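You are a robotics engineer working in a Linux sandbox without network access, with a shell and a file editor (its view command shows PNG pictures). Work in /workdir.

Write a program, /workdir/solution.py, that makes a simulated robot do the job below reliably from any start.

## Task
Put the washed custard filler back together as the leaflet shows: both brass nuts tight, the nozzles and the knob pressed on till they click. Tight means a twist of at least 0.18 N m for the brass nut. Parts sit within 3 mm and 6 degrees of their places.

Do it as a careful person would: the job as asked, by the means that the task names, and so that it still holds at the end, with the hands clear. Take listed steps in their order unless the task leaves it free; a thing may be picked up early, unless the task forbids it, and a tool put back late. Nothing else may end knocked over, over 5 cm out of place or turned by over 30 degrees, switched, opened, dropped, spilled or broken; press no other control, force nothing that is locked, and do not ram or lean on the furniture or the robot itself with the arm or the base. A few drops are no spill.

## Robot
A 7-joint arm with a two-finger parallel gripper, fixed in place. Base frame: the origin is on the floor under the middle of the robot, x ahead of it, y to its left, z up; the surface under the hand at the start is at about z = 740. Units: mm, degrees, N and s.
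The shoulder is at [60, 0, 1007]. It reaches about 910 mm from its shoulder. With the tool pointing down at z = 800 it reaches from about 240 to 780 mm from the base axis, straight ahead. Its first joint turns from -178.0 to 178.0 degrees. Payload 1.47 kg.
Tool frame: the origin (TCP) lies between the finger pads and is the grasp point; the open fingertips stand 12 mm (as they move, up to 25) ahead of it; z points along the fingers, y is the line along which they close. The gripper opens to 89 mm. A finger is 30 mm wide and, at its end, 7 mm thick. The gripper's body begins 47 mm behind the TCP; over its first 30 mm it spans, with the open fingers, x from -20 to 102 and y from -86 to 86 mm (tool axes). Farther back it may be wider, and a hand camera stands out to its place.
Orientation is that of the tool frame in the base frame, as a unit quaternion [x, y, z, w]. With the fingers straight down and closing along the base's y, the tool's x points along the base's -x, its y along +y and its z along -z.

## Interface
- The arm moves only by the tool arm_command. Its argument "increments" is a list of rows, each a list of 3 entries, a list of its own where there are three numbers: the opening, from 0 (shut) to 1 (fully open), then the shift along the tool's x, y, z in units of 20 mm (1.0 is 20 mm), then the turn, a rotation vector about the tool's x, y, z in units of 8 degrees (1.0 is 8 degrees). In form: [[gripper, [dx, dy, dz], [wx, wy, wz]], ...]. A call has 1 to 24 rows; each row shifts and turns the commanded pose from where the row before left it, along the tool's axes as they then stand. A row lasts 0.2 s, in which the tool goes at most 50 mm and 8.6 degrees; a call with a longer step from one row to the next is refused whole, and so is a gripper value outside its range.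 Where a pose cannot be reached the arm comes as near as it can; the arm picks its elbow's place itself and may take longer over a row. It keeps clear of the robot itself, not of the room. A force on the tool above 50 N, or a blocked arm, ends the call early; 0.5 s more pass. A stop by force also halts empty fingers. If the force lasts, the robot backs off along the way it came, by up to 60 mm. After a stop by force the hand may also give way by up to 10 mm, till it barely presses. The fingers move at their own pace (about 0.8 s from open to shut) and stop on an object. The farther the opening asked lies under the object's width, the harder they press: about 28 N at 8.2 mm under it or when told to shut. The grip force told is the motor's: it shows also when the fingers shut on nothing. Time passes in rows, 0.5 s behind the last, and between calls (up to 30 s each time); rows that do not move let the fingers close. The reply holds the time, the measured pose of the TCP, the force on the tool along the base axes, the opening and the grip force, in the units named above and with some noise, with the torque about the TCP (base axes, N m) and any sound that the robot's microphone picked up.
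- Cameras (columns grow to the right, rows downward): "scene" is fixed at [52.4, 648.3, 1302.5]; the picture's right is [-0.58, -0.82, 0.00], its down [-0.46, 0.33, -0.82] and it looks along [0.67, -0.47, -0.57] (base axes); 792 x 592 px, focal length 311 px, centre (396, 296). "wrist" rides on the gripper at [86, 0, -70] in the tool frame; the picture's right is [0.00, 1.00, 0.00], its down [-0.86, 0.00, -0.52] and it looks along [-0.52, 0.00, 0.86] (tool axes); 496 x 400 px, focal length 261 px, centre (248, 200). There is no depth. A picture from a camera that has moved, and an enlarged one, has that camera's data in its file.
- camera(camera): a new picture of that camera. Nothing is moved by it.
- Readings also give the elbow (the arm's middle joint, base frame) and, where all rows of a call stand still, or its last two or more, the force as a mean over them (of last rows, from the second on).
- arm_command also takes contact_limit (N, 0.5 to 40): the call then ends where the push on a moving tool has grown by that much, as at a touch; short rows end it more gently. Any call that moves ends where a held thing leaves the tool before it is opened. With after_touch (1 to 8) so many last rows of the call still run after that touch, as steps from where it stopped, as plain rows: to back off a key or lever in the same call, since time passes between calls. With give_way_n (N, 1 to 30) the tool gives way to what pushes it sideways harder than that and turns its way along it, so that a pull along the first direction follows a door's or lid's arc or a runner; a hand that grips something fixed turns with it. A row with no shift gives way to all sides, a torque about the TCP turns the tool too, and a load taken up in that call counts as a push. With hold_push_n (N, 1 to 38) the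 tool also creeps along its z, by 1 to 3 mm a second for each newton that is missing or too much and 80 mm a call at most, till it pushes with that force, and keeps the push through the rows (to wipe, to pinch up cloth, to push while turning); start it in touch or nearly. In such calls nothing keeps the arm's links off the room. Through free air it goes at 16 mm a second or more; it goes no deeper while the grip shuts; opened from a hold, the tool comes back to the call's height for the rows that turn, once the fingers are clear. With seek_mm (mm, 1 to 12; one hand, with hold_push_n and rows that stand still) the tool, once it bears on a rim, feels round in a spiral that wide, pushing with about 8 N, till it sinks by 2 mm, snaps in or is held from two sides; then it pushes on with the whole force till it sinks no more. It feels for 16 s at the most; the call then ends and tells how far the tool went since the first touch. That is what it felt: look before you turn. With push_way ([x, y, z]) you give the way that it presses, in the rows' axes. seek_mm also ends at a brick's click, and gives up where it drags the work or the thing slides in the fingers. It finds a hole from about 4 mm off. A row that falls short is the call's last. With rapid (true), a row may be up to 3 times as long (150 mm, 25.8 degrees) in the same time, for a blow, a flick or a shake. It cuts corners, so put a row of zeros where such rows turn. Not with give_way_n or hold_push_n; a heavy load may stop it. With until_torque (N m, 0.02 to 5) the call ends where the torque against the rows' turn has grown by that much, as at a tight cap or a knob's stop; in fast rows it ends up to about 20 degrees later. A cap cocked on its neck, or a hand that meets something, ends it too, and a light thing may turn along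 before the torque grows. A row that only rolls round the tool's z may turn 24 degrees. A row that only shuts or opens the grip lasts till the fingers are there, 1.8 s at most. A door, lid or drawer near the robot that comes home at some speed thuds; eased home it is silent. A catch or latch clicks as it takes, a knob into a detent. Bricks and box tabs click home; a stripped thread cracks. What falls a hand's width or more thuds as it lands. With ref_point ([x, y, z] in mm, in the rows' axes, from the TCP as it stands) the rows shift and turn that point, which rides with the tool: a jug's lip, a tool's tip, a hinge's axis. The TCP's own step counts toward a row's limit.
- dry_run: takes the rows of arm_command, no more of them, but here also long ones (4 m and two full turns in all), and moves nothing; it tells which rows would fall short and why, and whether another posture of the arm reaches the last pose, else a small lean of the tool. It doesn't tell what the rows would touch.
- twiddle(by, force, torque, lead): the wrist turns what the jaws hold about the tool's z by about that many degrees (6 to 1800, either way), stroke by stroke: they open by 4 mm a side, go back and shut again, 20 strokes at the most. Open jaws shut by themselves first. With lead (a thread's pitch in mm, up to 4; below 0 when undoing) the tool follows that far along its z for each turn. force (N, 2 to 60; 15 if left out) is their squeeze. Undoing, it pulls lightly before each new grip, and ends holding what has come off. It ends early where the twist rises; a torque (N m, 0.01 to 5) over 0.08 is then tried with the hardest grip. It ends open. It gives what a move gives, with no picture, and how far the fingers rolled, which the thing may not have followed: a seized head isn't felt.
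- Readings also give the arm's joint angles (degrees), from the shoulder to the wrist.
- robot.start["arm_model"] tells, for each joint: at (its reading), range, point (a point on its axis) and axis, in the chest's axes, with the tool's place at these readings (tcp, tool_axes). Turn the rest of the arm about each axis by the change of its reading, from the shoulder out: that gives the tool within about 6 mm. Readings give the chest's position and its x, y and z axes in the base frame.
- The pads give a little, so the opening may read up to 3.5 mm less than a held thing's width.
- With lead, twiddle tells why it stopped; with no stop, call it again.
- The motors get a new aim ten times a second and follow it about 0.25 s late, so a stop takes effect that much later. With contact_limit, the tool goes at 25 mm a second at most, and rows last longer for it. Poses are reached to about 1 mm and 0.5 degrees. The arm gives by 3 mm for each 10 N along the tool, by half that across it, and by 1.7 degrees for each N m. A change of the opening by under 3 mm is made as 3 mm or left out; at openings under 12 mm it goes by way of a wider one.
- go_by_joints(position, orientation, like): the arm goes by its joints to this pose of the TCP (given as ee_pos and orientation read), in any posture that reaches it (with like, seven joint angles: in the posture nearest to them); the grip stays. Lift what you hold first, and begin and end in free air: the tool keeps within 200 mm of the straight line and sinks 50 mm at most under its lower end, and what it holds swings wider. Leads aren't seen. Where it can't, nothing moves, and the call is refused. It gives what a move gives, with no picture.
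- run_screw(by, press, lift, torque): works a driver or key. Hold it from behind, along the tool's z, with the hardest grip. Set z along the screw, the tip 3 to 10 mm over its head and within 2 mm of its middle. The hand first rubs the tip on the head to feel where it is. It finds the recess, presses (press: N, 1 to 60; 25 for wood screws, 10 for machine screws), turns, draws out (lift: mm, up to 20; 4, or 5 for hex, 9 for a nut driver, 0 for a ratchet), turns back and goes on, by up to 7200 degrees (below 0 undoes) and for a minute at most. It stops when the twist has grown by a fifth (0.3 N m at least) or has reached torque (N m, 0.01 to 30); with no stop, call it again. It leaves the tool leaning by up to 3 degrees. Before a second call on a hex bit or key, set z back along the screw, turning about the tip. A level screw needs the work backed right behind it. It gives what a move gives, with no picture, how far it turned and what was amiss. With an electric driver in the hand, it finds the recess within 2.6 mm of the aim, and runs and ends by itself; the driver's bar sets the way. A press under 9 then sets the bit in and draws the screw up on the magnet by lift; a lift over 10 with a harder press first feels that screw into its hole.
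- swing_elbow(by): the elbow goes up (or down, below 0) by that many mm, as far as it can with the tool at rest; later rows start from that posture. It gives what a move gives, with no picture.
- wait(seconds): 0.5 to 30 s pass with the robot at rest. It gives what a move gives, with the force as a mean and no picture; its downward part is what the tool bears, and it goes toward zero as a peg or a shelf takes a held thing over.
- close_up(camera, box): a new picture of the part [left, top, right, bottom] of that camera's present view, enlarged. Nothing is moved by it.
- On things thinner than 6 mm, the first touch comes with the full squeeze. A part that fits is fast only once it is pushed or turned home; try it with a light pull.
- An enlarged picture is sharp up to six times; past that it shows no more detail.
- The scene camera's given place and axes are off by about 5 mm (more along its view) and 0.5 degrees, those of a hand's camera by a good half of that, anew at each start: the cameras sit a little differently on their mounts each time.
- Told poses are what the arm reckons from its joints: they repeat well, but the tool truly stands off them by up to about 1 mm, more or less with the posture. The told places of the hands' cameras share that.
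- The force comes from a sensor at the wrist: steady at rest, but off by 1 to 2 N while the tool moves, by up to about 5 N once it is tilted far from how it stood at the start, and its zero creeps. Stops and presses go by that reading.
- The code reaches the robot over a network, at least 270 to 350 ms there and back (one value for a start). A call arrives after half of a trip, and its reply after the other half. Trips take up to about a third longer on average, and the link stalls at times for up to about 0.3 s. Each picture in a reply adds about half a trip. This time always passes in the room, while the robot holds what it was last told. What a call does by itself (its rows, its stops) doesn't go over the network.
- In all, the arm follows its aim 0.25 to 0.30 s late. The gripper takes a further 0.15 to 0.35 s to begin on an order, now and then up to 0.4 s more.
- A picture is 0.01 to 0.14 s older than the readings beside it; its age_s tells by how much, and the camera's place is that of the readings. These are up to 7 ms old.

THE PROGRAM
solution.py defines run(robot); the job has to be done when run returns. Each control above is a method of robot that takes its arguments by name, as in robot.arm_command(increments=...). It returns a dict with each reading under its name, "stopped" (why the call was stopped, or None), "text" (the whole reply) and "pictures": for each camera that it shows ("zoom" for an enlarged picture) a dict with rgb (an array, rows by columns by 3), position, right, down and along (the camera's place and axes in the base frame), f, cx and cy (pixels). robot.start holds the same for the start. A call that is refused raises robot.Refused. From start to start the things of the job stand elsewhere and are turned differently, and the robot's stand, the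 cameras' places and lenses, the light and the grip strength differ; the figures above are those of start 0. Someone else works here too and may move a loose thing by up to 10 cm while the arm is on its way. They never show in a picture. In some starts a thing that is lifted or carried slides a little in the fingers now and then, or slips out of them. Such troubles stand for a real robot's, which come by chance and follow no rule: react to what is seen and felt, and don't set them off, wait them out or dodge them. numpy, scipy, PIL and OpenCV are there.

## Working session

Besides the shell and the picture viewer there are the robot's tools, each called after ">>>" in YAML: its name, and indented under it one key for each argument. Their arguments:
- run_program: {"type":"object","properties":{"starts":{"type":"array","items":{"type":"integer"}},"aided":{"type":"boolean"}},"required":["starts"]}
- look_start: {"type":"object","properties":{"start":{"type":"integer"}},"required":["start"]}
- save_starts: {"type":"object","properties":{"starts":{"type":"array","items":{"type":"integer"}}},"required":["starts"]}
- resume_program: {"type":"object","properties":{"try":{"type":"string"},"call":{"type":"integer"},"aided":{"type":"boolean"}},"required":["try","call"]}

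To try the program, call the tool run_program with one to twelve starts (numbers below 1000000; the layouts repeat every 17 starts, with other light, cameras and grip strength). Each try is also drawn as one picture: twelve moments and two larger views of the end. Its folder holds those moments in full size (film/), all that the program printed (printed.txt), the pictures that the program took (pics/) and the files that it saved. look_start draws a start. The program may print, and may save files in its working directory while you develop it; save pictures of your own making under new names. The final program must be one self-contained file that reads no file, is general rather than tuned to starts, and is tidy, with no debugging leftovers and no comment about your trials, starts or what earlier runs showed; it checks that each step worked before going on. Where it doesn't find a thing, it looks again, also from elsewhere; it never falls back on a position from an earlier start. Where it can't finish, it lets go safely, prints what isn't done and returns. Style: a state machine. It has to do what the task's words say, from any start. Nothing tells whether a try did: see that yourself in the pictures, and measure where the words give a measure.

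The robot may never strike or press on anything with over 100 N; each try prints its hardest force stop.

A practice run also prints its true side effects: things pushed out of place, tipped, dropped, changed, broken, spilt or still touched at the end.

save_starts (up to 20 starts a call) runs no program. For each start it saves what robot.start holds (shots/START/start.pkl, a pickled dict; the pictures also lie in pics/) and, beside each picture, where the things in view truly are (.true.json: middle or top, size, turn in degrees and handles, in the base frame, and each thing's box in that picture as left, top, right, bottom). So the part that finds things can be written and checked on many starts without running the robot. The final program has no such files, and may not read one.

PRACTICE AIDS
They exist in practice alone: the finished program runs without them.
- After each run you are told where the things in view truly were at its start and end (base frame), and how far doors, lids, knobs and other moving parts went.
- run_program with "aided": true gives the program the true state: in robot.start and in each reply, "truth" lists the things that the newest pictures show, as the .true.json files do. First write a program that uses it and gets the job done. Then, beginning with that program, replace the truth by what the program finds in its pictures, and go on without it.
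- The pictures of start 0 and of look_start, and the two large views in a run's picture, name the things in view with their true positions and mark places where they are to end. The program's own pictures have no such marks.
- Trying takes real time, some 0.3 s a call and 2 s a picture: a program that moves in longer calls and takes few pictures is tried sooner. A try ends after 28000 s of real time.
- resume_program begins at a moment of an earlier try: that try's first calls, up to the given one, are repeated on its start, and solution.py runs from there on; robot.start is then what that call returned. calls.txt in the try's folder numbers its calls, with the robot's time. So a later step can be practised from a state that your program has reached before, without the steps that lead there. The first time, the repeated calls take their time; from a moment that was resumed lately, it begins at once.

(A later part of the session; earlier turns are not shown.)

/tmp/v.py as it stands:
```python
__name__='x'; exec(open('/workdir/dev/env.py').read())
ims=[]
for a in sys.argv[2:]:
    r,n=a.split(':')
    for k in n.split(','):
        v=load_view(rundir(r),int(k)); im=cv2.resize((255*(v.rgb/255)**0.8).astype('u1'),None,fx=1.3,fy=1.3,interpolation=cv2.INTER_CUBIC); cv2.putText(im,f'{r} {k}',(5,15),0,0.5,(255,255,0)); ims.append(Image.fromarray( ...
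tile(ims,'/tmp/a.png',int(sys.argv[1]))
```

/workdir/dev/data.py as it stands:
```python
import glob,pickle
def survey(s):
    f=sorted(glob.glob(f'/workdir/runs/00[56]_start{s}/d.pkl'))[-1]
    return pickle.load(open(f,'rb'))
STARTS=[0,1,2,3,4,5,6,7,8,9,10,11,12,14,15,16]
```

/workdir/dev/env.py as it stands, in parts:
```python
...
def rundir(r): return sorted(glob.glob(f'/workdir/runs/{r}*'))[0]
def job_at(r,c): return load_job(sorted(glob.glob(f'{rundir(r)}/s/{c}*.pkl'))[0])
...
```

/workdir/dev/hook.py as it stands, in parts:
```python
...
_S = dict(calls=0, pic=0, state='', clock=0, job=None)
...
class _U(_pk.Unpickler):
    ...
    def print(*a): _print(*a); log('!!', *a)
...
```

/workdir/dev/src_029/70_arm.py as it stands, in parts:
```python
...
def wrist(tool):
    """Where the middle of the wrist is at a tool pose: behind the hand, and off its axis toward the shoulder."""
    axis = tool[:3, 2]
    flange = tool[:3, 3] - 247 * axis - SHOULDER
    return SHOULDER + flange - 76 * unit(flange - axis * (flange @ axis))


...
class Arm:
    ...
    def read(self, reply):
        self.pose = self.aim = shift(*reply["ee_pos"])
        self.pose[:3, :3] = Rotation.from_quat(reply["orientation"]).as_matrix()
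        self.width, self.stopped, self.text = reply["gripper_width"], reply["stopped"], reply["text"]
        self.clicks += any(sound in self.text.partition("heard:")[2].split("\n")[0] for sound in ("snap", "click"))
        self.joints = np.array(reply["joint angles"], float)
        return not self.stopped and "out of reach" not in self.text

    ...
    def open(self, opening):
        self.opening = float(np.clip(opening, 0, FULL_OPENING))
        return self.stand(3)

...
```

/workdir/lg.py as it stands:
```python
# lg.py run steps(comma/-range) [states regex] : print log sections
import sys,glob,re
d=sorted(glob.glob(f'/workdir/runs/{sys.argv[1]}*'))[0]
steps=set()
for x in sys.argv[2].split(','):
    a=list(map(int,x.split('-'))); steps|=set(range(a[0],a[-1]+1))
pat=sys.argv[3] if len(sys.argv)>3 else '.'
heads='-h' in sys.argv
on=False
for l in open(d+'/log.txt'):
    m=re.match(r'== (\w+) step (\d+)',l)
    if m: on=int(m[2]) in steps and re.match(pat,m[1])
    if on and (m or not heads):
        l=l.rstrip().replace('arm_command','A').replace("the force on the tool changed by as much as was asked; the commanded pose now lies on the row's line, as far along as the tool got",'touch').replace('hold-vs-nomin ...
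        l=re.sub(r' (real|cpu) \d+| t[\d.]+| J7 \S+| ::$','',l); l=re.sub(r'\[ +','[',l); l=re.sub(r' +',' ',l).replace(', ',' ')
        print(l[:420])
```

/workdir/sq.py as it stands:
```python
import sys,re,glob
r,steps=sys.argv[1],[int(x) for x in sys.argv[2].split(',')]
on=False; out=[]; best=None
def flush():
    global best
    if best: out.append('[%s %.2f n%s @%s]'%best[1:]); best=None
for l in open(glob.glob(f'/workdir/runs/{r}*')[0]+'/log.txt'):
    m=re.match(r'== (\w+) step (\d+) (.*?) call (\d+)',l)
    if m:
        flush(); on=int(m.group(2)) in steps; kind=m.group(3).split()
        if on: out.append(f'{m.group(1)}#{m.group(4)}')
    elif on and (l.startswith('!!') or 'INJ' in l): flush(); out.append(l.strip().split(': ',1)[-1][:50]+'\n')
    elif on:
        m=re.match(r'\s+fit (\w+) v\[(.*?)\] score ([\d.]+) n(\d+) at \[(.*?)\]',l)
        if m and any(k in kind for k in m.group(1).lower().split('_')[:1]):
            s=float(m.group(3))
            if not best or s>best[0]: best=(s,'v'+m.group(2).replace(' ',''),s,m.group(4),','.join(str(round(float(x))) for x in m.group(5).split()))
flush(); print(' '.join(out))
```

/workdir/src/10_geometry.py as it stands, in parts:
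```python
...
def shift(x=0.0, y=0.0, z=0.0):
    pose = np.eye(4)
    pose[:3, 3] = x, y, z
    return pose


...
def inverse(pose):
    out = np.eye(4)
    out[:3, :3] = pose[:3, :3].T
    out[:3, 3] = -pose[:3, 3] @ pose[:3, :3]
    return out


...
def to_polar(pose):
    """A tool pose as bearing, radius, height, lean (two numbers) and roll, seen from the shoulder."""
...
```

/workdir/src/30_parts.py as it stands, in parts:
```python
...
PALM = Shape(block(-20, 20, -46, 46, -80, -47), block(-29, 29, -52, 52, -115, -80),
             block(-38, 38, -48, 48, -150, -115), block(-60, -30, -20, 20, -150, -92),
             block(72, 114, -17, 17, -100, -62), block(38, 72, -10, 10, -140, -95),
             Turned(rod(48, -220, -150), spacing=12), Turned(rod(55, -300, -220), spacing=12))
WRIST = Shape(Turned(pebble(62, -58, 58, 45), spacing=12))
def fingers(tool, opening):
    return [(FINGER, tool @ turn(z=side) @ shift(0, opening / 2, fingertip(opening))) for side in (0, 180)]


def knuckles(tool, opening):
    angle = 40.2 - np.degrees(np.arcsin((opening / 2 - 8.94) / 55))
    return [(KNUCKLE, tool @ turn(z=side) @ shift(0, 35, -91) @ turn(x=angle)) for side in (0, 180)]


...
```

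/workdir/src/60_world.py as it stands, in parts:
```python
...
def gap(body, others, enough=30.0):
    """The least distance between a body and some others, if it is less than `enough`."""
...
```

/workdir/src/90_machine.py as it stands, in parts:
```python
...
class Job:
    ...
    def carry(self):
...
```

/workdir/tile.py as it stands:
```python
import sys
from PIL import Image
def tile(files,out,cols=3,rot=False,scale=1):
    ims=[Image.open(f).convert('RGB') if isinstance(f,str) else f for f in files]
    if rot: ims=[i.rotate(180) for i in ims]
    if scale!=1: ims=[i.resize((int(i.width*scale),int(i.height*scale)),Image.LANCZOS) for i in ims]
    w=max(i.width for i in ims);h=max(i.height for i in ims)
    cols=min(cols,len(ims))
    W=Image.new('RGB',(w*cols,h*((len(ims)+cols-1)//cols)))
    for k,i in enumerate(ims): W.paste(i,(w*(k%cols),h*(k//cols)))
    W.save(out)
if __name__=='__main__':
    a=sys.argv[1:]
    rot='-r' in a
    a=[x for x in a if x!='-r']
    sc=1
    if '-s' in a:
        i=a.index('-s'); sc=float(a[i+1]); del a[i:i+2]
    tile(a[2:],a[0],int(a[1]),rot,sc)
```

>>> run_program:
  starts: [140,141,142,143,145,146,147,149]

```text
start 140: the program ran to its end; ended at 1470 s after 730 calls; force stops 0; side effects: none; picture: runs/030_start140/film.png
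truly, at the start (base frame, mm): custard filler base middle [465.0, 337.0, 809.0], turned -45.0 degrees; wear plate middle [67.0, 517.0, 756.0], turned -49.0 degrees; pump gasket middle [135.0, 576.0, 755.0], turned -49.0 degrees; pump cover middle [230.0, 660.0, 763.0], turned -52.0 degrees; pump housing middle [363.0, 511.0, 752.0], turned -49.0 degrees; lobe rotor middle [304.0, 393.0, 751.0], turned -81.0 degrees; lobe rotor middle [322.0, 261.0, 751.0], turned -131.0 degrees; hopper middle [610.0, 231.0, 805.0], turned -41.0 degrees; follower plate middle [705.0, 42.0, 769.0], turned -128.0 degrees; hopper lid middle [648.0, -106.0, 757.0], turned 17.0 degrees; drip tray middle [552.0, 68.0, 750.0], turned 37.0 degrees; brass nut middle [160.0, 436.0, 747.0], turned -118.0 degrees; filling nozzle middle [461.0, 139.0, 747.0], turned -35.0 degrees; brass nut middle [213.0, 384.0, 747.0], turned 4.0 degrees; filling nozzle middle [488.0, 90.0, 747.0], turned -49.0 degrees; dose knob middle [404.0, 179.0, 749.0], turned 83.0 degrees
truly, at the end (base frame, mm): custard filler base middle [465.0, 337.0, 809.0], turned -45.0 degrees; wear plate middle [467.0, 340.0, 823.0], turned -45.0 degrees; pump cover middle [468.0, 339.0, 866.0], turned -45.0 degrees; pump housing middle [464.0, 335.0, 838.0], turned -45.0 degrees; lobe rotor middle [456.0, 351.0, 837.0], turned -135.0 degrees; lobe rotor middle [480.0, 328.0, 837.0], turned -90.0 degrees; hopper middle [611.0, 231.0, 805.0], turned -41.0 degrees; follower plate middle [705.0, 42.0, 769.0], turned -128.0 degrees; hopper lid middle [648.0, -106.0, 757.0], turned 18.0 degrees; drip tray middle [417.0, 288.0, 761.0], turned -45.0 degrees; brass nut middle [575.0, 240.0, 758.0], turned 153.0 degrees; filling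 nozzle middle [400.0, 314.0, 838.0], turned -45.0 degrees; brass nut middle [426.0, 381.0, 876.0], turned -14.0 degrees; filling nozzle middle [368.0, 305.0, 774.0], turned 32.0 degrees; dose knob middle [554.0, 349.0, 830.0], turned 96.0 degrees; drying board middle [135.0, 576.0, 746.0], turned -49.0 degrees
dose knob, insert: injected seat drop
drip tray, insert: injected seat drop
drip tray, insert: it does not go onto its seat
wear plate, lift: it slipped out of the fingers
wear plate, carry: stopped in row 24: the held thing left the tool; the commanded pose is now the measured one
lobe rotor, carry: injected route drop
brass nut, insert: injected seat drop
brass nut, insert: injected seat drop
brass nut, search: it is not to be seen
brass nut, lift: it slipped out of the fingers
brass nut, choose: there is no way to grip it
brass nut, choose: there is no way to grip it
brass nut, choose: there is no way to grip it
brass nut, choose: there is no way to grip it
brass nut, choose: there is no way to grip it
brass nut, choose: there is no way to grip it
brass nut, choose: there is no way to grip it
brass nut, choose: there is no way to grip it
Not done: brass nut, filling nozzle, filling nozzle, hopper, follower plate, hopper lid
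filling nozzle, insert: injected seat drop
filling nozzle, search: it is not to be seen
filling nozzle, choose: it is not to be seen
filling nozzle, search: it is not to be seen
left 4 t 1469.5 real 3964 cpu 903

start 141: the program ran to its end; ended at 999 s after 504 calls; force stops 0; side effects: none; picture: runs/030_start141/film.png
truly, at the start (base frame, mm): custard filler base middle [405.0, 365.0, 809.0], turned -53.0 degrees; wear plate middle [80.0, 565.0, 756.0], turned -37.0 degrees; pump gasket middle [134.0, 637.0, 755.0], turned -37.0 degrees; pump cover middle [152.0, 727.0, 765.0], turned 136.0 degrees; pump housing middle [302.0, 568.0, 752.0], turned -42.0 degrees; lobe rotor middle [183.0, 492.0, 751.0], turned 151.0 degrees; lobe rotor middle [241.0, 422.0, 751.0], turned -175.0 degrees; hopper middle [611.0, 336.0, 805.0], turned -45.0 degrees; follower plate middle [791.0, 206.0, 769.0], turned 39.0 degrees; hopper lid middle [593.0, -22.0, 757.0], turned 10.0 degrees; drip tray middle [615.0, 174.0, 750.0], turned 25.0 degrees; brass nut middle [192.0, 366.0, 747.0], turned -110.0 degrees; filling nozzle middle [453.0, 213.0, 747.0], turned -44.0 degrees; brass nut middle [57.0, 479.0, 747.0], turned -78.0 degrees; filling nozzle middle [484.0, 135.0, 747.0], turned -60.0 degrees; dose knob middle [520.0, 466.0, 749.0], turned -123.0 degrees
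truly, at the end (base frame, mm): custard filler base middle [405.0, 365.0, 809.0], turned -53.0 degrees; wear plate middle [367.0, 390.0, 847.0], turned -48.0 degrees; pump gasket middle [134.0, 637.0, 755.0], turned -37.0 degrees; pump cover middle [152.0, 727.0, 765.0], turned 136.0 degrees; pump housing middle [302.0, 568.0, 752.0], turned -42.0 degrees; lobe rotor middle [183.0, 492.0, 751.0], turned 151.0 degrees; lobe rotor middle [241.0, 422.0, 751.0], turned -175.0 degrees; hopper middle [611.0, 336.0, 805.0], turned -45.0 degrees; follower plate middle [791.0, 206.0, 769.0], turned 39.0 degrees; hopper lid middle [593.0, -22.0, 757.0], turned 10.0 degrees; drip tray middle [351.0, 324.0, 761.0], turned 127.0 degrees; brass nut middle [192.0, 366.0, 747.0], turned -110.0 degrees; filling nozzle middle [453.0, 213.0, 747.0], turned -44.0 degrees; brass nut middle [57.0, 479.0, 747.0], turned -78.0 degrees; filling nozzle middle [484.0, 135.0, 747.0], turned -60.0 degrees; dose knob middle [495.0, 364.0, 830.0], turned -67.0 degrees
dose knob, carry: injected route drop
dose knob, pick: it is not where it was
dose knob, lift: it does not sit in the fingers as it should
dose knob, recover: it does not sit in the fingers as it should
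drip tray, carry: injected route drop
wear plate, carry: injected route drop
wear plate, approach: it is not where it was
wear plate, search: it is not to be seen
wear plate, search: it is not to be seen
wear plate, search: it is not to be seen
wear plate, approach: it is not where it was
wear plate, search: it is not to be seen
wear plate, pick: the fingers missed it
wear plate, search: it is not to be seen
wear plate, search: it is not to be seen
wear plate, search: it is not to be seen
Not done: wear plate, lobe rotor, lobe rotor, pump housing, pump gasket, pump cover, brass nut, brass nut, filling nozzle, filling nozzle, hopper, follower plate, hopper lid
left 13 t 998.6 real 3785 cpu 1252

start 142: the program ran to its end; ended at 1177 s after 633 calls; force stops 0; side effects: none; picture: runs/030_start142/film.png
truly, at the start (base frame, mm): custard filler base middle [473.0, 276.0, 809.0], turned 134.0 degrees; wear plate middle [138.0, 484.0, 756.0], turned -46.0 degrees; pump gasket middle [203.0, 546.0, 755.0], turned -46.0 degrees; pump cover middle [197.0, 678.0, 759.0], turned -48.0 degrees; pump housing middle [362.0, 458.0, 752.0], turned -65.0 degrees; lobe rotor middle [246.0, 372.0, 751.0], turned 70.0 degrees; lobe rotor middle [309.0, 326.0, 751.0], turned 76.0 degrees; hopper middle [777.0, 307.0, 800.0], turned 52.0 degrees; follower plate middle [650.0, 395.0, 769.0], turned -135.0 degrees; hopper lid middle [703.0, -60.0, 757.0], turned 120.0 degrees; drip tray middle [582.0, 21.0, 750.0], turned 31.0 degrees; brass nut middle [320.0, 225.0, 747.0], turned 11.0 degrees; filling nozzle middle [502.0, 132.0, 747.0], turned -26.0 degrees; brass nut middle [187.0, 348.0, 747.0], turned -141.0 degrees; filling nozzle middle [576.0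, 112.0, 747.0], turned -49.0 degrees; dose knob middle [362.0, 164.0, 749.0], turned -138.0 degrees
truly, at the end (base frame, mm): custard filler base middle [473.0, 276.0, 809.0], turned 134.0 degrees; wear plate middle [470.0, 273.0, 823.0], turned 134.0 degrees; pump gasket middle [470.0, 272.0, 852.0], turned -46.0 degrees; pump cover middle [470.0, 272.0, 866.0], turned -46.0 degrees; pump housing middle [474.0, 277.0, 838.0], turned 134.0 degrees; hopper middle [470.0, 272.0, 922.0], turned 55.0 degrees; hopper lid middle [470.0, 272.0, 992.0], turned 145.0 degrees; drip tray middle [520.0, 323.0, 761.0], turned -46.0 degrees; brass nut middle [430.0, 314.0, 876.0], turned -47.0 degrees; filling nozzle middle [496.0, 339.0, 838.0], turned 133.0 degrees; brass nut middle [510.0, 231.0, 876.0], turned 165.0 degrees; filling nozzle middle [537.0, 296.0, 838.0], turned 134.0 degrees; dose knob middle [383.0, 265.0, 830.0], turned -120.0 degrees; hopper stand middle [655.0, 209.0, 749.0], turned 135.0 degrees
lobe rotor, carry: injected route drop
lobe rotor, search: it is not to be seen
pump housing, carry: injected route drop
pump gasket, insert: injected seat drop
brass nut, insert: injected seat drop
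brass nut, insert: injected seat drop
filling nozzle, carry: injected route drop
hopper lid, insert: injected seat drop
The custard filler is assembled.
left 0 t 1176.7 real 2680 cpu 327

start 143: the program ran to its end; ended at 1309 s after 643 calls; force stops 0; side effects: fill nut1 on the floor; picture: runs/030_start143/film.png
truly, at the start (base frame, mm): custard filler base middle [500.0, 322.0, 809.0], turned -46.0 degrees; wear plate middle [187.0, 502.0, 756.0], turned -41.0 degrees; pump gasket middle [247.0, 570.0, 755.0], turned -41.0 degrees; pump cover middle [306.0, 637.0, 765.0], turned -41.0 degrees; pump housing middle [405.0, 492.0, 752.0], turned -45.0 degrees; lobe rotor middle [279.0, 327.0, 751.0], turned 88.0 degrees; lobe rotor middle [376.0, 383.0, 751.0], turned 135.0 degrees; hopper middle [768.0, 322.0, 800.0], turned -152.0 degrees; follower plate middle [852.0, 192.0, 769.0], turned -179.0 degrees; hopper lid middle [719.0, -24.0, 757.0], turned 117.0 degrees; drip tray middle [661.0, 104.0, 750.0], turned 46.0 degrees; brass nut middle [440.0, 557.0, 747.0], turned 94.0 degrees; filling nozzle middle [521.0, 161.0, 747.0], turned -45.0 degrees; brass nut middle [224.0, 376.0, 747.0], turned -24.0 degrees; filling nozzle middle [612.0, 182.0, 747.0], turned -55.0 degrees; dose knob middle [415.0, 217.0, 749.0], turned 121.0 degrees
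truly, at the end (base frame, mm): custard filler base middle [500.0, 322.0, 809.0], turned -46.0 degrees; wear plate middle [503.0, 326.0, 823.0], turned 134.0 degrees; pump cover middle [504.0, 325.0, 866.0], turned 134.0 degrees; pump housing middle [499.0, 320.0, 838.0], turned -45.0 degrees; lobe rotor middle [515.0, 313.0, 837.0], turned -91.0 degrees; hopper middle [768.0, 322.0, 800.0], turned -152.0 degrees; follower plate middle [852.0, 192.0, 769.0], turned -179.0 degrees; hopper lid middle [719.0, -24.0, 757.0], turned 117.0 degrees; drip tray middle [452.0, 274.0, 761.0], turned -46.0 degrees; brass nut middle [463.0, 366.0, 876.0], turned 45.0 degrees; filling nozzle middle [521.0, 161.0, 747.0], turned -45.0 degrees; filling nozzle middle [612.0, 182.0, 747.0], turned -55.0 degrees; dose knob middle [590.0, 333.0, 830.0], turned 118.0 degrees; drying board middle [246.0, 569.0, 746.0], turned -41.0 degrees
drip tray, insert: injected seat drop
drip tray, choose: there is no way to grip it
wear plate, carry: injected route drop
pump gasket, carry: injected route drop
pump cover, carry: injected route drop
brass nut, carry: injected route drop
brass nut, search: it is not to be seen
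brass nut, choose: it is not to be seen
brass nut, search: it is not to be seen
brass nut, search: it is not to be seen
brass nut, search: it is not to be seen
brass nut, search: it is not to be seen
left 6 t 1307.9 real 3980 cpu 1120

start 145: the program ran to its end; ended at 1674 s after 904 calls; force stops 0; side effects: none; picture: runs/030_start145/film.png
truly, at the start (base frame, mm): custard filler base middle [458.0, 340.0, 809.0], turned -48.0 degrees; wear plate middle [82.0, 494.0, 756.0], turned -45.0 degrees; pump gasket middle [145.0, 558.0, 755.0], turned -45.0 degrees; pump cover middle [209.0, 621.0, 765.0], turned -45.0 degrees; pump housing middle [333.0, 483.0, 752.0], turned -41.0 degrees; lobe rotor middle [392.0, 534.0, 751.0], turned -45.0 degrees; lobe rotor middle [302.0, 373.0, 751.0], turned -113.0 degrees; hopper middle [666.0, 105.0, 792.0], turned 10.0 degrees; follower plate middle [771.0, 109.0, 769.0], turned 32.0 degrees; hopper lid middle [647.0, -24.0, 757.0], turned -140.0 degrees; drip tray middle [555.0, 52.0, 750.0], turned 43.0 degrees; brass nut middle [225.0, 320.0, 747.0], turned -162.0 degrees; filling nozzle middle [467.0, 138.0, 747.0], turned -43.0 degrees; brass nut middle [309.0, 285.0, 747.0], turned -106.0 degrees; filling nozzle middle [508.0, 100.0, 747.0], turned -53.0 degrees; dose knob middle [325.0, 219.0, 749.0], turned 18.0 degrees
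truly, at the end (base frame, mm): custard filler base middle [458.0, 340.0, 809.0], turned -48.0 degrees; wear plate middle [461.0, 343.0, 823.0], turned 132.0 degrees; pump gasket middle [462.0, 343.0, 852.0], turned 132.0 degrees; pump cover middle [462.0, 343.0, 866.0], turned -47.0 degrees; pump housing middle [457.0, 339.0, 838.0], turned 132.0 degrees; hopper middle [462.0, 342.0, 922.0], turned 42.0 degrees; hopper lid middle [462.0, 343.0, 992.0], turned -91.0 degrees; drip tray middle [409.0, 294.0, 761.0], turned 132.0 degrees; brass nut middle [422.0, 386.0, 876.0], turned -167.0 degrees; filling nozzle middle [403.0, 276.0, 772.0], turned 92.0 degrees; brass nut middle [500.0, 300.0, 876.0], turned -168.0 degrees; filling nozzle middle [434.0, 277.0, 838.0], turned -48.0 degrees; dose knob middle [549.0, 348.0, 830.0], turned 20.0 degrees; hopper stand middle [647.0, 261.0, 749.0], turned 123.0 degrees
lobe rotor, carry: injected route drop
lobe rotor, search: it is not to be seen
lobe rotor, insert: injected seat drop
pump housing, carry: injected route drop
pump gasket, insert: injected seat drop
brass nut, carry: injected route drop
brass nut, insert: injected seat drop
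filling nozzle, pick: the fingers met something
filling nozzle, pick: the fingers met something
filling nozzle, pick: the fingers met something
filling nozzle, pick: the fingers met something
filling nozzle, pick: the fingers met something
filling nozzle, pick: the fingers met something
filling nozzle, pick: the fingers met something
filling nozzle, pick: the fingers met something
filling nozzle, pick: the fingers met something
filling nozzle, pick: the fingers met something
filling nozzle, pick: the fingers met something
Not done: filling nozzle, filling nozzle, hopper, follower plate, hopper lid
filling nozzle, pick: the fingers met something
filling nozzle, pick: the fingers met something
filling nozzle, pick: the fingers met something
filling nozzle, pick: the fingers met something
filling nozzle, pick: the fingers met something
filling nozzle, pick: the fingers met something
filling nozzle, approach: it is not where it was
filling nozzle, insert: injected seat drop
hopper, insert: injected seat drop
follower plate, pick: it is not where it was
hopper lid, carry: injected route drop
The custard filler is assembled.
left 0 t 1674.2 real 3806 cpu 583

start 146: the program ran to its end; ended at 1242 s after 568 calls; force stops 0; side effects: fill house is still touched; picture: runs/030_start146/film.png
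truly, at the start (base frame, mm): custard filler base middle [327.0, 370.0, 809.0], turned -49.0 degrees; wear plate middle [-13.0, 563.0, 756.0], turned -50.0 degrees; pump gasket middle [56.0, 621.0, 755.0], turned -50.0 degrees; pump cover middle [59.0, 740.0, 760.0], turned 138.0 degrees; pump housing middle [198.0, 508.0, 752.0], turned -32.0 degrees; lobe rotor middle [128.0, 390.0, 751.0], turned 59.0 degrees; lobe rotor middle [174.0, 323.0, 751.0], turned -45.0 degrees; hopper middle [580.0, 201.0, 800.0], turned 49.0 degrees; follower plate middle [697.0, 110.0, 769.0], turned 97.0 degrees; hopper lid middle [543.0, -7.0, 757.0], turned 140.0 degrees; drip tray middle [478.0, 95.0, 750.0], turned 53.0 degrees; brass nut middle [-75.0, 519.0, 747.0], turned 161.0 degrees; filling nozzle middle [383.0, 204.0, 747.0], turned -55.0 degrees; brass nut middle [301.0, 200.0, 747.0], turned -14.0 degrees; filling nozzle middle [440.0, 180.0, 747.0], turned -58.0 degrees; dose knob middle [509.0, 409.0, 749.0], turned -62.0 degrees
truly, at the end (base frame, mm): custard filler base middle [327.0, 370.0, 809.0], turned -49.0 degrees; wear plate middle [330.0, 373.0, 823.0], turned -49.0 degrees; pump gasket middle [56.0, 621.0, 755.0], turned -50.0 degrees; pump cover middle [59.0, 740.0, 760.0], turned 138.0 degrees; pump housing middle [325.0, 369.0, 866.0], turned -49.0 degrees; lobe rotor middle [319.0, 386.0, 837.0], turned 42.0 degrees; lobe rotor middle [366.0, 352.0, 842.0], turned 11.0 degrees; hopper middle [580.0, 201.0, 800.0], turned 49.0 degrees; follower plate middle [697.0, 110.0, 769.0], turned 97.0 degrees; hopper lid middle [543.0, -7.0, 757.0], turned 140.0 degrees; drip tray middle [277.0, 325.0, 761.0], turned -49.0 degrees; brass nut middle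 [-75.0, 519.0, 747.0], turned 161.0 degrees; filling nozzle middle [383.0, 204.0, 747.0], turned -55.0 degrees; brass nut middle [301.0, 200.0, 747.0], turned -14.0 degrees; filling nozzle middle [440.0, 180.0, 747.0], turned -58.0 degrees; dose knob middle [418.0, 376.0, 830.0], turned -65.0 degrees
dose knob, insert: injected seat drop
wear plate, insert: injected seat drop
lobe rotor, insert: injected seat drop
lobe rotor, search: it is not to be seen
lobe rotor, search: it is not to be seen
lobe rotor, search: it is not to be seen
lobe rotor, search: it is not to be seen
lobe rotor, approach: it is not where it was
lobe rotor, pick: it is not where it was
lobe rotor, pick: the fingers missed it
lobe rotor, approach: it is not where it was
lobe rotor, approach: it is not where it was
lobe rotor, search: it is not to be seen
Not done: lobe rotor, pump housing, pump gasket, pump cover, brass nut, brass nut, filling nozzle, filling nozzle, hopper, follower plate, hopper lid
pump housing, insert: it does not go onto its seat
pump housing, insert: it does not go onto its seat
pump housing, insert: it does not go onto its seat
pump housing, insert: it does not go onto its seat
pump housing, insert: it does not go onto its seat
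pump housing, insert: it does not go onto its seat
pump housing, insert: it does not go onto its seat
pump housing, insert: it does not go onto its seat
left 10 t 1241.8 real 3902 cpu 904

start 147: the program ran to its end; ended at 1486 s after 770 calls; force stops 1, the hardest at 50 N; side effects: none; picture: runs/030_start147/film.png
truly, at the start (base frame, mm): custard filler base middle [379.0, 339.0, 809.0], turned -43.0 degrees; wear plate middle [32.0, 522.0, 756.0], turned -40.0 degrees; pump gasket middle [90.0, 591.0, 755.0], turned -40.0 degrees; pump cover middle [73.0, 696.0, 761.0], turned 149.0 degrees; pump housing middle [304.0, 540.0, 752.0], turned -46.0 degrees; lobe rotor middle [187.0, 497.0, 751.0], turned -129.0 degrees; lobe rotor middle [251.0, 201.0, 751.0], turned 63.0 degrees; hopper middle [589.0, 438.0, 800.0], turned -169.0 degrees; follower plate middle [698.0, 103.0, 769.0], turned -82.0 degrees; hopper lid middle [606.0, -7.0, 757.0], turned -46.0 degrees; drip tray middle [500.0, 95.0, 750.0], turned 32.0 degrees; brass nut middle [265.0, 418.0, 747.0], turned 66.0 degrees; filling nozzle middle [399.0, 159.0, 747.0], turned -67.0 degrees; brass nut middle [240.0, 465.0, 747.0], turned 88.0 degrees; filling nozzle middle [429.0, 118.0, 747.0], turned -45.0 degrees; dose knob middle [133.0, 410.0, 749.0], turned -72.0 degrees
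truly, at the end (base frame, mm): custard filler base middle [379.0, 339.0, 809.0], turned -43.0 degrees; wear plate middle [381.0, 342.0, 823.0], turned 136.0 degrees; pump gasket middle [382.0, 342.0, 852.0], turned 137.0 degrees; pump cover middle [382.0, 343.0, 866.0], turned 137.0 degrees; pump housing middle [378.0, 338.0, 838.0], turned -43.0 degrees; lobe rotor middle [369.0, 354.0, 837.0], turned -134.0 degrees; lobe rotor middle [394.0, 331.0, 837.0], turned 2.0 degrees; hopper middle [563.0, 394.0, 788.0], turned -115.0 degrees; follower plate middle [698.0, 103.0, 769.0], turned -82.0 degrees; hopper lid middle [606.0, -7.0, 757.0], turned -46.0 degrees; drip tray middle [334.0, 289.0, 761.0], turned -43.0 degrees; brass nut middle [424.0, 303.0, 876.0], turned -15.0 degrees; filling nozzle middle [316.0, 315.0, 838.0], turned -43.0 degrees; brass nut middle [339.0, 382.0, 876.0], turned 47.0 degrees; filling nozzle middle [359.0, 273.0, 839.0], turned -41.0 degrees; dose knob middle [468.0, 354.0, 830.0], turned -22.0 degrees
dose knob, carry: injected route drop
lobe rotor, insert: injected seat drop
lobe rotor, insert: injected seat drop
pump housing, insert: injected seat drop
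pump housing, search: it is not to be seen
pump gasket, carry: injected route drop
pump gasket, search: it is not to be seen
pump gasket, carry: stopped in row 5: the held thing left the tool; the commanded pose is now the measured one
brass nut, insert: injected seat drop
brass nut, insert: injected seat drop
filling nozzle, carry: injected route drop
filling nozzle, approach: it does not lie as it seemed to
filling nozzle, pick: the fingers met something
filling nozzle, pick: the fingers met something
filling nozzle, pick: the fingers met something
filling nozzle, pick: the fingers met something
filling nozzle, pick: the fingers met something
hopper, carry: injected route drop
left 3 t 1485.3 real 3921 cpu 779

start 149: the program ran to its end; ended at 1226 s after 690 calls; force stops 0; side effects: none; picture: runs/030_start149/film.png
truly, at the start (base frame, mm): custard filler base middle [371.0, 415.0, 809.0], turned -42.0 degrees; wear plate middle [34.0, 592.0, 756.0], turned -37.0 degrees; pump gasket middle [89.0, 664.0, 755.0], turned -37.0 degrees; pump cover middle [106.0, 733.0, 765.0], turned -37.0 degrees; pump housing middle [236.0, 563.0, 752.0], turned -38.0 degrees; lobe rotor middle [213.0, 347.0, 751.0], turned -88.0 degrees; lobe rotor middle [201.0, 440.0, 751.0], turned -52.0 degrees; hopper middle [622.0, 408.0, 800.0], turned 174.0 degrees; follower plate middle [682.0, 216.0, 769.0], turned -68.0 degrees; hopper lid middle [599.0, 25.0, 757.0], turned -144.0 degrees; drip tray middle [533.0, 158.0, 750.0], turned 10.0 degrees; brass nut middle [306.0, 259.0, 747.0], turned -160.0 degrees; filling nozzle middle [377.0, 193.0, 747.0], turned -57.0 degrees; brass nut middle [35.0, 461.0, 747.0], turned -169.0 degrees; filling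 nozzle middle [470.0, 244.0, 747.0], turned -45.0 degrees; dose knob middle [445.0, 296.0, 749.0], turned 29.0 degrees
truly, at the end (base frame, mm): custard filler base middle [371.0, 415.0, 809.0], turned -42.0 degrees; wear plate middle [375.0, 419.0, 823.0], turned -42.0 degrees; pump cover middle [375.0, 419.0, 866.0], turned -42.0 degrees; pump housing middle [370.0, 414.0, 838.0], turned -42.0 degrees; lobe rotor middle [387.0, 407.0, 837.0], turned 2.0 degrees; lobe rotor middle [361.0, 430.0, 837.0], turned -43.0 degrees; hopper middle [622.0, 408.0, 800.0], turned 174.0 degrees; follower plate middle [682.0, 216.0, 769.0], turned -68.0 degrees; hopper lid middle [599.0, 25.0, 757.0], turned -144.0 degrees; drip tray middle [327.0, 365.0, 761.0], turned 138.0 degrees; brass nut middle [417.0, 379.0, 876.0], turned -162.0 degrees; filling nozzle middle [298.0, 375.0, 772.0], turned 47.0 degrees; brass nut middle [331.0, 457.0, 876.0], turned 166.0 degrees; filling nozzle middle [309.0, 391.0, 839.0], turned -42.0 degrees; dose knob middle [461.0, 432.0, 830.0], turned 102.0 degrees
pump housing, insert: injected seat drop
pump housing, recover: it does not sit in the fingers as it should
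pump housing, recover: it does not sit in the fingers as it should
pump housing, recover: it does not sit in the fingers as it should
pump housing, approach: it is not where it was
pump cover, insert: injected seat drop
pump cover, search: it is not to be seen
brass nut, lift: it slipped out of the fingers
brass nut, insert: injected seat drop
filling nozzle, insert: injected seat drop
filling nozzle, search: it is not to be seen
filling nozzle, choose: it is not to be seen
filling nozzle, search: it is not to be seen
filling nozzle, search: it is not to be seen
filling nozzle, search: it is not to be seen
left 4 t 1225.2 real 4008 cpu 1100
```

```bash
cd /workdir; python3 sq.py 030_start145 5,10 | cut -c1-900 | head -14; python3 lg.py 030_start145 10 | head -40 | cut -c1-330
```

```text
choose#250 approach#250 [v254 0.72 n579 @334,482,753] pick#255 [v256 0.73 n542 @333,483,753] lift#258 [v260 0.82 n454 @333,482,793] carry#260 INJECTED route drop pump housing 5 11 from seat 13
 injected route drop
 recover#264 search#267 [v270,273 0.68 n1238 @371,519,752] choose#273 approach#273 [v276 0.74 n578 @372,519,753] pick#277 [v278 0.75 n532 @372,519,753] lift#280 [v282 0.76 n460 @371,519,793] carry#282 align#285 [v286 0.71 n459 @457,338,909] insert#288 release#291 verify#293 [v294 0.78 n476 @457,339,838] next_step#294 choose#435 approach#435 [v438 0.72 n277 @508,100,747] pick#439 [v440 0.71 n275 @508,100,748] the fingers met something
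 recover#441 search#444 [v448,452 0.69 n572 @495,107,748] choose#452 approach#452 [v455 0.75 n275 @495,106,747] pick#456 [v457 0.71 n276 @495,107,749] the fingers met something
 recover#458 search#461 [v465,469 0.68 n557 @494,107,748] choose#469 approach#469 [v472 0.73 n277 @507,101,749] pick#473 [v474 0.70 n276 @507,101,748] the fingers met something
 recover#475 search#478 [v482,486 0.67 n554 @495,107,749] choose#486 approach#486 [v489 0.72 n275 @507,100,748] pick#490 [v491 0.68 n277 @507,100,748] the fingers met something
 recover#492 search#495 [v499,503 0.66 n560 @507,101,748] choose#503 approach#503 [v506 0.76 n275 @507,101,748] pick#507 [v508 0.76 n272 @507,101,748] the fingers met something
 recover#509 search#512 [v516,520 0.67 n551 @496,107,749] choose#520 approach#520 [v523 0.73 n299 @509,100,747] pick#524 [v525 0.73 n299 @508,100,749] the fingers met something
 recover#526 search#529 [v533,537 0.68 n550 @498,106,749] choose#537 approach#537 [v540 0.74 n298 @498,106,748] pick#541 [v542 0.67 n300 @498,106,749] the fingers met something
 recover#543 search#546 [v550,554 0.65 n550 @497,108,749] choose#554 approach#554 [v558 0.76 n244 @497,107,749] pick#559 [v560 0.71 n246 @496,106,750] the fingers met something
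 recover#561 search#564 [v568,572 0.67 n552 @497,108,748] choose#572 approach#572 [v576 0.76 n243 @497,107,749] pick#577 [v578 0.62 n247 @496,107,750] the fingers met something
 recover#579 search#582 [v586,590 0.65 n560 @497,108,749] choose#590 approach#590 [v593 0.73 n299 @509,101,747] pick#594 [v595 0.70 n302 @509,101,749] the fingers met something
 recover#596 search#599 [v603,607 0.62 n551 @513,98,748] choose#607 approach#607 [v610 0.69 n276 @502,104,750] pick#611 [v612 0.67 n301 @502,104,750] the fingers met something
 give_up#613 filling nozzle, filling nozzle, hopper, follower p
== choose step 10 filling nozzle call 435
== approach step 10 filling nozzle call 435
 #437 A[9] p[519.1 108.3 848.7] F[-0.2 -0.1 0.1] T[-0.01 -0.03 0.02] w31.7 g0.1
 fit NOZZLE v[438] score 0.72 n277 at [507.65 99.79 747.48] moved [-0.12 -0.4 0.03] [-0.01 0.02 -2.78]
 fit NOZZLE v[438] score 0.72 n278 at [507.61 99.79 748.76] moved [-0.16 -0.4 1.24] [-0.91 1.49 -2.77]
 fit NOZZLE v[438] score 0.72 n278 at [507.61 99.79 748.73] moved [-0.16 -0.4 1.21] [-0.93 1.48 -2.77]
 #439 A[3] p[518.6 107.0 792.9] F[-0.2 -0.2 -0.2] T[0.01 -0.04 0.02] w31.7 g0.0
== pick step 10 filling nozzle call 439
 fit NOZZLE v[440] score 0.69 n276 at [507.36 99.82 747.5 ] moved [-0.29 0.02 0.05] [-0.01 0.01 0. ]
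 fit NOZZLE v[440] score 0.71 n275 at [507.59 99.96 747.71] moved [-0.07 0.17 0.23] [0.73 -0.72 0.02]
 fit NOZZLE v[440] score 0.71 n276 at [507.59 99.97 747.72] moved [-0.06 0.17 0.24] [0.72 -0.73 0.02]
 #441 A[6] {cl: 5} p[520.2 108.5 782.9] F[-0.4 -0.1 1.7] T[0.03 -0.01 0.03] w31.7 g0.5 :: row 5: touch
!! filling nozzle pick: the fingers met something
== recover step 10 filling nozzle call 441
 #442 A[1] p[519.6 107.6 782.9] F[-0.44 -0.15 1.14] T[0.02 -0.04 0.03] w31.7 g0.0
 #443 A[3] p[519.7 107.5 782.9] F[-0.35 -0.17 0.28] T[0.02 -0.03 0.02] w31.7 g0.2
 #444 A[4] p[516.8 106.1 862.6] F[0.1 -0.3 -0.1] T[0.02 0.01 0.04] w31.7 g0.1
== search step 10 filling nozzle call 444
 #446 A[9] p[480.2 39.8 959.7] F[0.4 -0.1 -0.2] T[-0.01 0.03 0.02] w88.8 g0.0
 #450 A[4] p[457.8 142.9 959.7] F[0.2 -0.4 -0.3] T[0.05 0.0 0.05] w88.8 g0.1
 fit FOLLOWER v[448 452] score 0.00 n0 at [771.06 108.38 769.67] moved [0. 0. 0.] [0. 0. 0.]
 fit LID v[448 452] score 0.00 n0 at [646.36 -24.29 757.61] moved [0. 0. 0.] [0. 0. 0.]
 fit STAND v[448 452] score 0.00 n0 at [646.57 260.23 750.23] moved [0. 0. 0.] [0. 0. 0.]
 fit HOPPER v[448 452] score 0.00 n0 at [665.4 104.63 792.64] moved [0. 0. 0.] [0. 0. 0.]
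 fit NOZZLE v[448 452] score 0.63 n599 at [507.78 100.3 747.8 ] moved [-0.18 0.14 0.35] [0.03 0.01 -1.16]
 fit NOZZLE v[448 452] score 0.64 n589 at [507.72 100.3 748.16] moved [-0.24 0.14 -3.74] [-2.31 1.15 -0.88]
 fit NOZZLE v[448 452] score 0.68 n570 at [494.69 106.94 747.76] moved [-0.29 -0.25 0.31] [-0.03 -0.01 -3.59]
 fit NOZZLE v[448 452] score 0.69 n572 at [494.68 106.9 748.14] moved [-0.3 -0.3 0.85] [-13.29 -9.29 -3.56]
 fit NOZZLE v[448 452] score 0.68 n570 at [494.69 106.94 747.76] moved [-0.25 0.17 0.31] [-0.04 -0.01 -2.74]
 fit NOZZLE v[448 452] score 0.68 n591 at [494.71 106.92 748.16] moved [-0.23 0.15 -2.17] [-13.55 -7.81 -2.75]
 fit NOZZLE v[448 452] score 0.25 n564 at [506.16 103.13 747.5 ] moved [0.63 -1.88 0.05] [0. 0.02 -1.03]
 fit NOZZLE v[448 452] score 0.27 n577 at [505.91 103.4 748.12] moved [0.38 -1.6 0.04] [-7.61 -0.2 0.51]
 fit NOZZLE v[448 452] score 0.21 n553 at [507.62 119.14 747.55] moved [1.48 0.06 0.1 ] [0.01 -0.01 -5.26]
 fit NOZZLE v[448 452] score 0.28 n534 at [507.1 118.49 750.49] moved [0.96 -0.59 -0.88] [2.43 -0.42 -3.93]
 fit NOZZLE v[448 452] score 0.21 n550 at [507.73 119.06 747.52] moved [0.61 -0.2 0.07] [0.01 -0. -0.8 ]
 fit NOZZLE v[448 452] score 0.27 n531 at [507.06 118.53 750.63] moved [-0.06 -0.73 -2.19] [-2.36 3.5 -0.45]
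 fit NOZZLE v[448 452] score 0.07 n551 at [526.01 108.9 747.43] moved [-2.52 -1.76 -0.01] [-0.01 0. -1.46]
 fit NOZZLE v[448 452] score 0.22 n517 at [527.7 112.06 775.38] moved [-0.82 1.41 -0.36] [-2.89 -3.46 7.3 ]
 fit NOZZLE v[448 452] score 0.11 n555 at [523.96 108.33 747.45] moved [-3.15 -2.71 0. ] [0.01 -0. -8.41]
 fit NOZZLE v[448 452] score 0.22 n499 at [527.05 112.32 776.16] moved [-0.07 1.28 -1.8 ] [-1.48 1.85 -9.03]Traceback (most recent call last):
  File "/workdir/lg.py", line 16, in <module>
    print(l[:420])
    ~~~~~^^^^^^^^^
BrokenPipeError: [Errno 32] Broken pipe
```

```bash
cd /workdir && export OMP_NUM_THREADS=1 && cat > /tmp/t.py <<'EOF'
__name__='x'; exec(open('/workdir/dev/env.py').read()); _S['state']='sweep'
for r,cs in (('030_start145',[441,458,475,526,561,612]),):
  for c in cs:
    job=job_at(r,f'{c}_') if glob.glob(f'{rundir(r)}/s/{c}_*') else None
    if not job: continue
    W=job.world; T=job.arm.pose
    print(c,T[:3,3],to_polar(T),job.arm.joints if hasattr(job.arm,'joints') else '', 'target',(job.thing.pose@job.grip.tool)[:3,3])
    for t in W.things:
        g=[gap(b,[t.body],60) for b in [(PALM,T),(WRIST,shift(*wrist(T)))]+fingers(T,job.arm.width)+knuckles(T,job.arm.width)]
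        if min(g)<60: print('   ',t.kind.name,np.round(g,1),carry(inverse(T),t.middle).round())
EOF
python3 /tmp/t.py; python3 /tmp/v.py 2 030_start145:447,451; ls runs/030_start145/film
```

```text
441 [520.2 108.5 782.9] [ 13.27 472.82 782.9    2.21  -5.36  21.21] [ 15.5  15.9  -2.5 132.9   6.6  26.  -27.3] target [520.49 108.88 768.03]
    filling nozzle [60.  60.   8.6  7.  60.  60. ] [-19.  -0.  34.]
    filling nozzle [60.  60.  60.  21.6 60.  56.4] [-31. -54.  32.]
    hopper [37.5 60.  46.6 60.  60.  60. ] [118.  85.   2.]
458 [504.  115.8 780.9] [ 14.62 458.85 780.9    5.41  -9.55  30.78] [ 20.1  13.3  -5.4 138.9  20.5  19.3 -49.4] target [504.42 116.48 769.08]
    filling nozzle [60.  60.  49.3 10.5 60.  53.3] [-16. -42.  30.]
    filling nozzle [60.  60.   7.8  7.3 60.  60. ] [-19.  -0.  30.]
475 [518.7 108.1 782.6] [ 13.26 471.27 782.6    2.34  -5.59  21.11] [ 15.9  15.7  -2.9 133.3   7.3  25.7 -27.7] target [519.89 109.35 768.06]
    filling nozzle [60.  60.  60.  21.4 60.  56.1] [-29. -53.  32.]
    hopper [38.  60.  47.9 60.  60.  60. ] [120.  86.   2.]
    filling nozzle [60.  60.   8.4  6.5 60.  60. ] [-18.  -0.  33.]
526 [514.1 112.5 785.7] [ 13.91 467.83 785.7   -7.64 -14.05  19.18] [ 13.5  13.   -0.2 139.9 -30.2  14.8   8.6] target [517.4  111.49 770.59]
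    filling nozzle [60.  60.  60.  21.8 60.  46.7] [-31. -53.  22.]
    hopper [53. 60. 58. 60. 60. 60.] [120.  86.  34.]
    filling nozzle [60.  60.   9.3  8.3 60.  60. ] [-19.  -0.  36.]
561 [507.1 115.7 780.8] [  14.51  461.83  780.8     5.54  -10.14 -150.09] [ -5.8  14.2  18.7 139.4   4.7  17.4 143.2] target [507.26 117.48 769.08]
    filling nozzle [60.  60.  12.7 51.5 52.8 60. ] [20. 44. 30.]
    hopper [59.6 60.  60.  60.  60.  60. ] [-106. -119.   10.]
    filling nozzle [60.  60.   6.4  8.7 60.  60. ] [19.  1. 30.]
00_0s.png
01_36s.png
02_114s.png
03_185s.png
04_264s.png
05_391s.png
06_557s.png
07_773s.png
08_1024s.png
09_1269s.png
10_1488s.png
11_1674s.png
```

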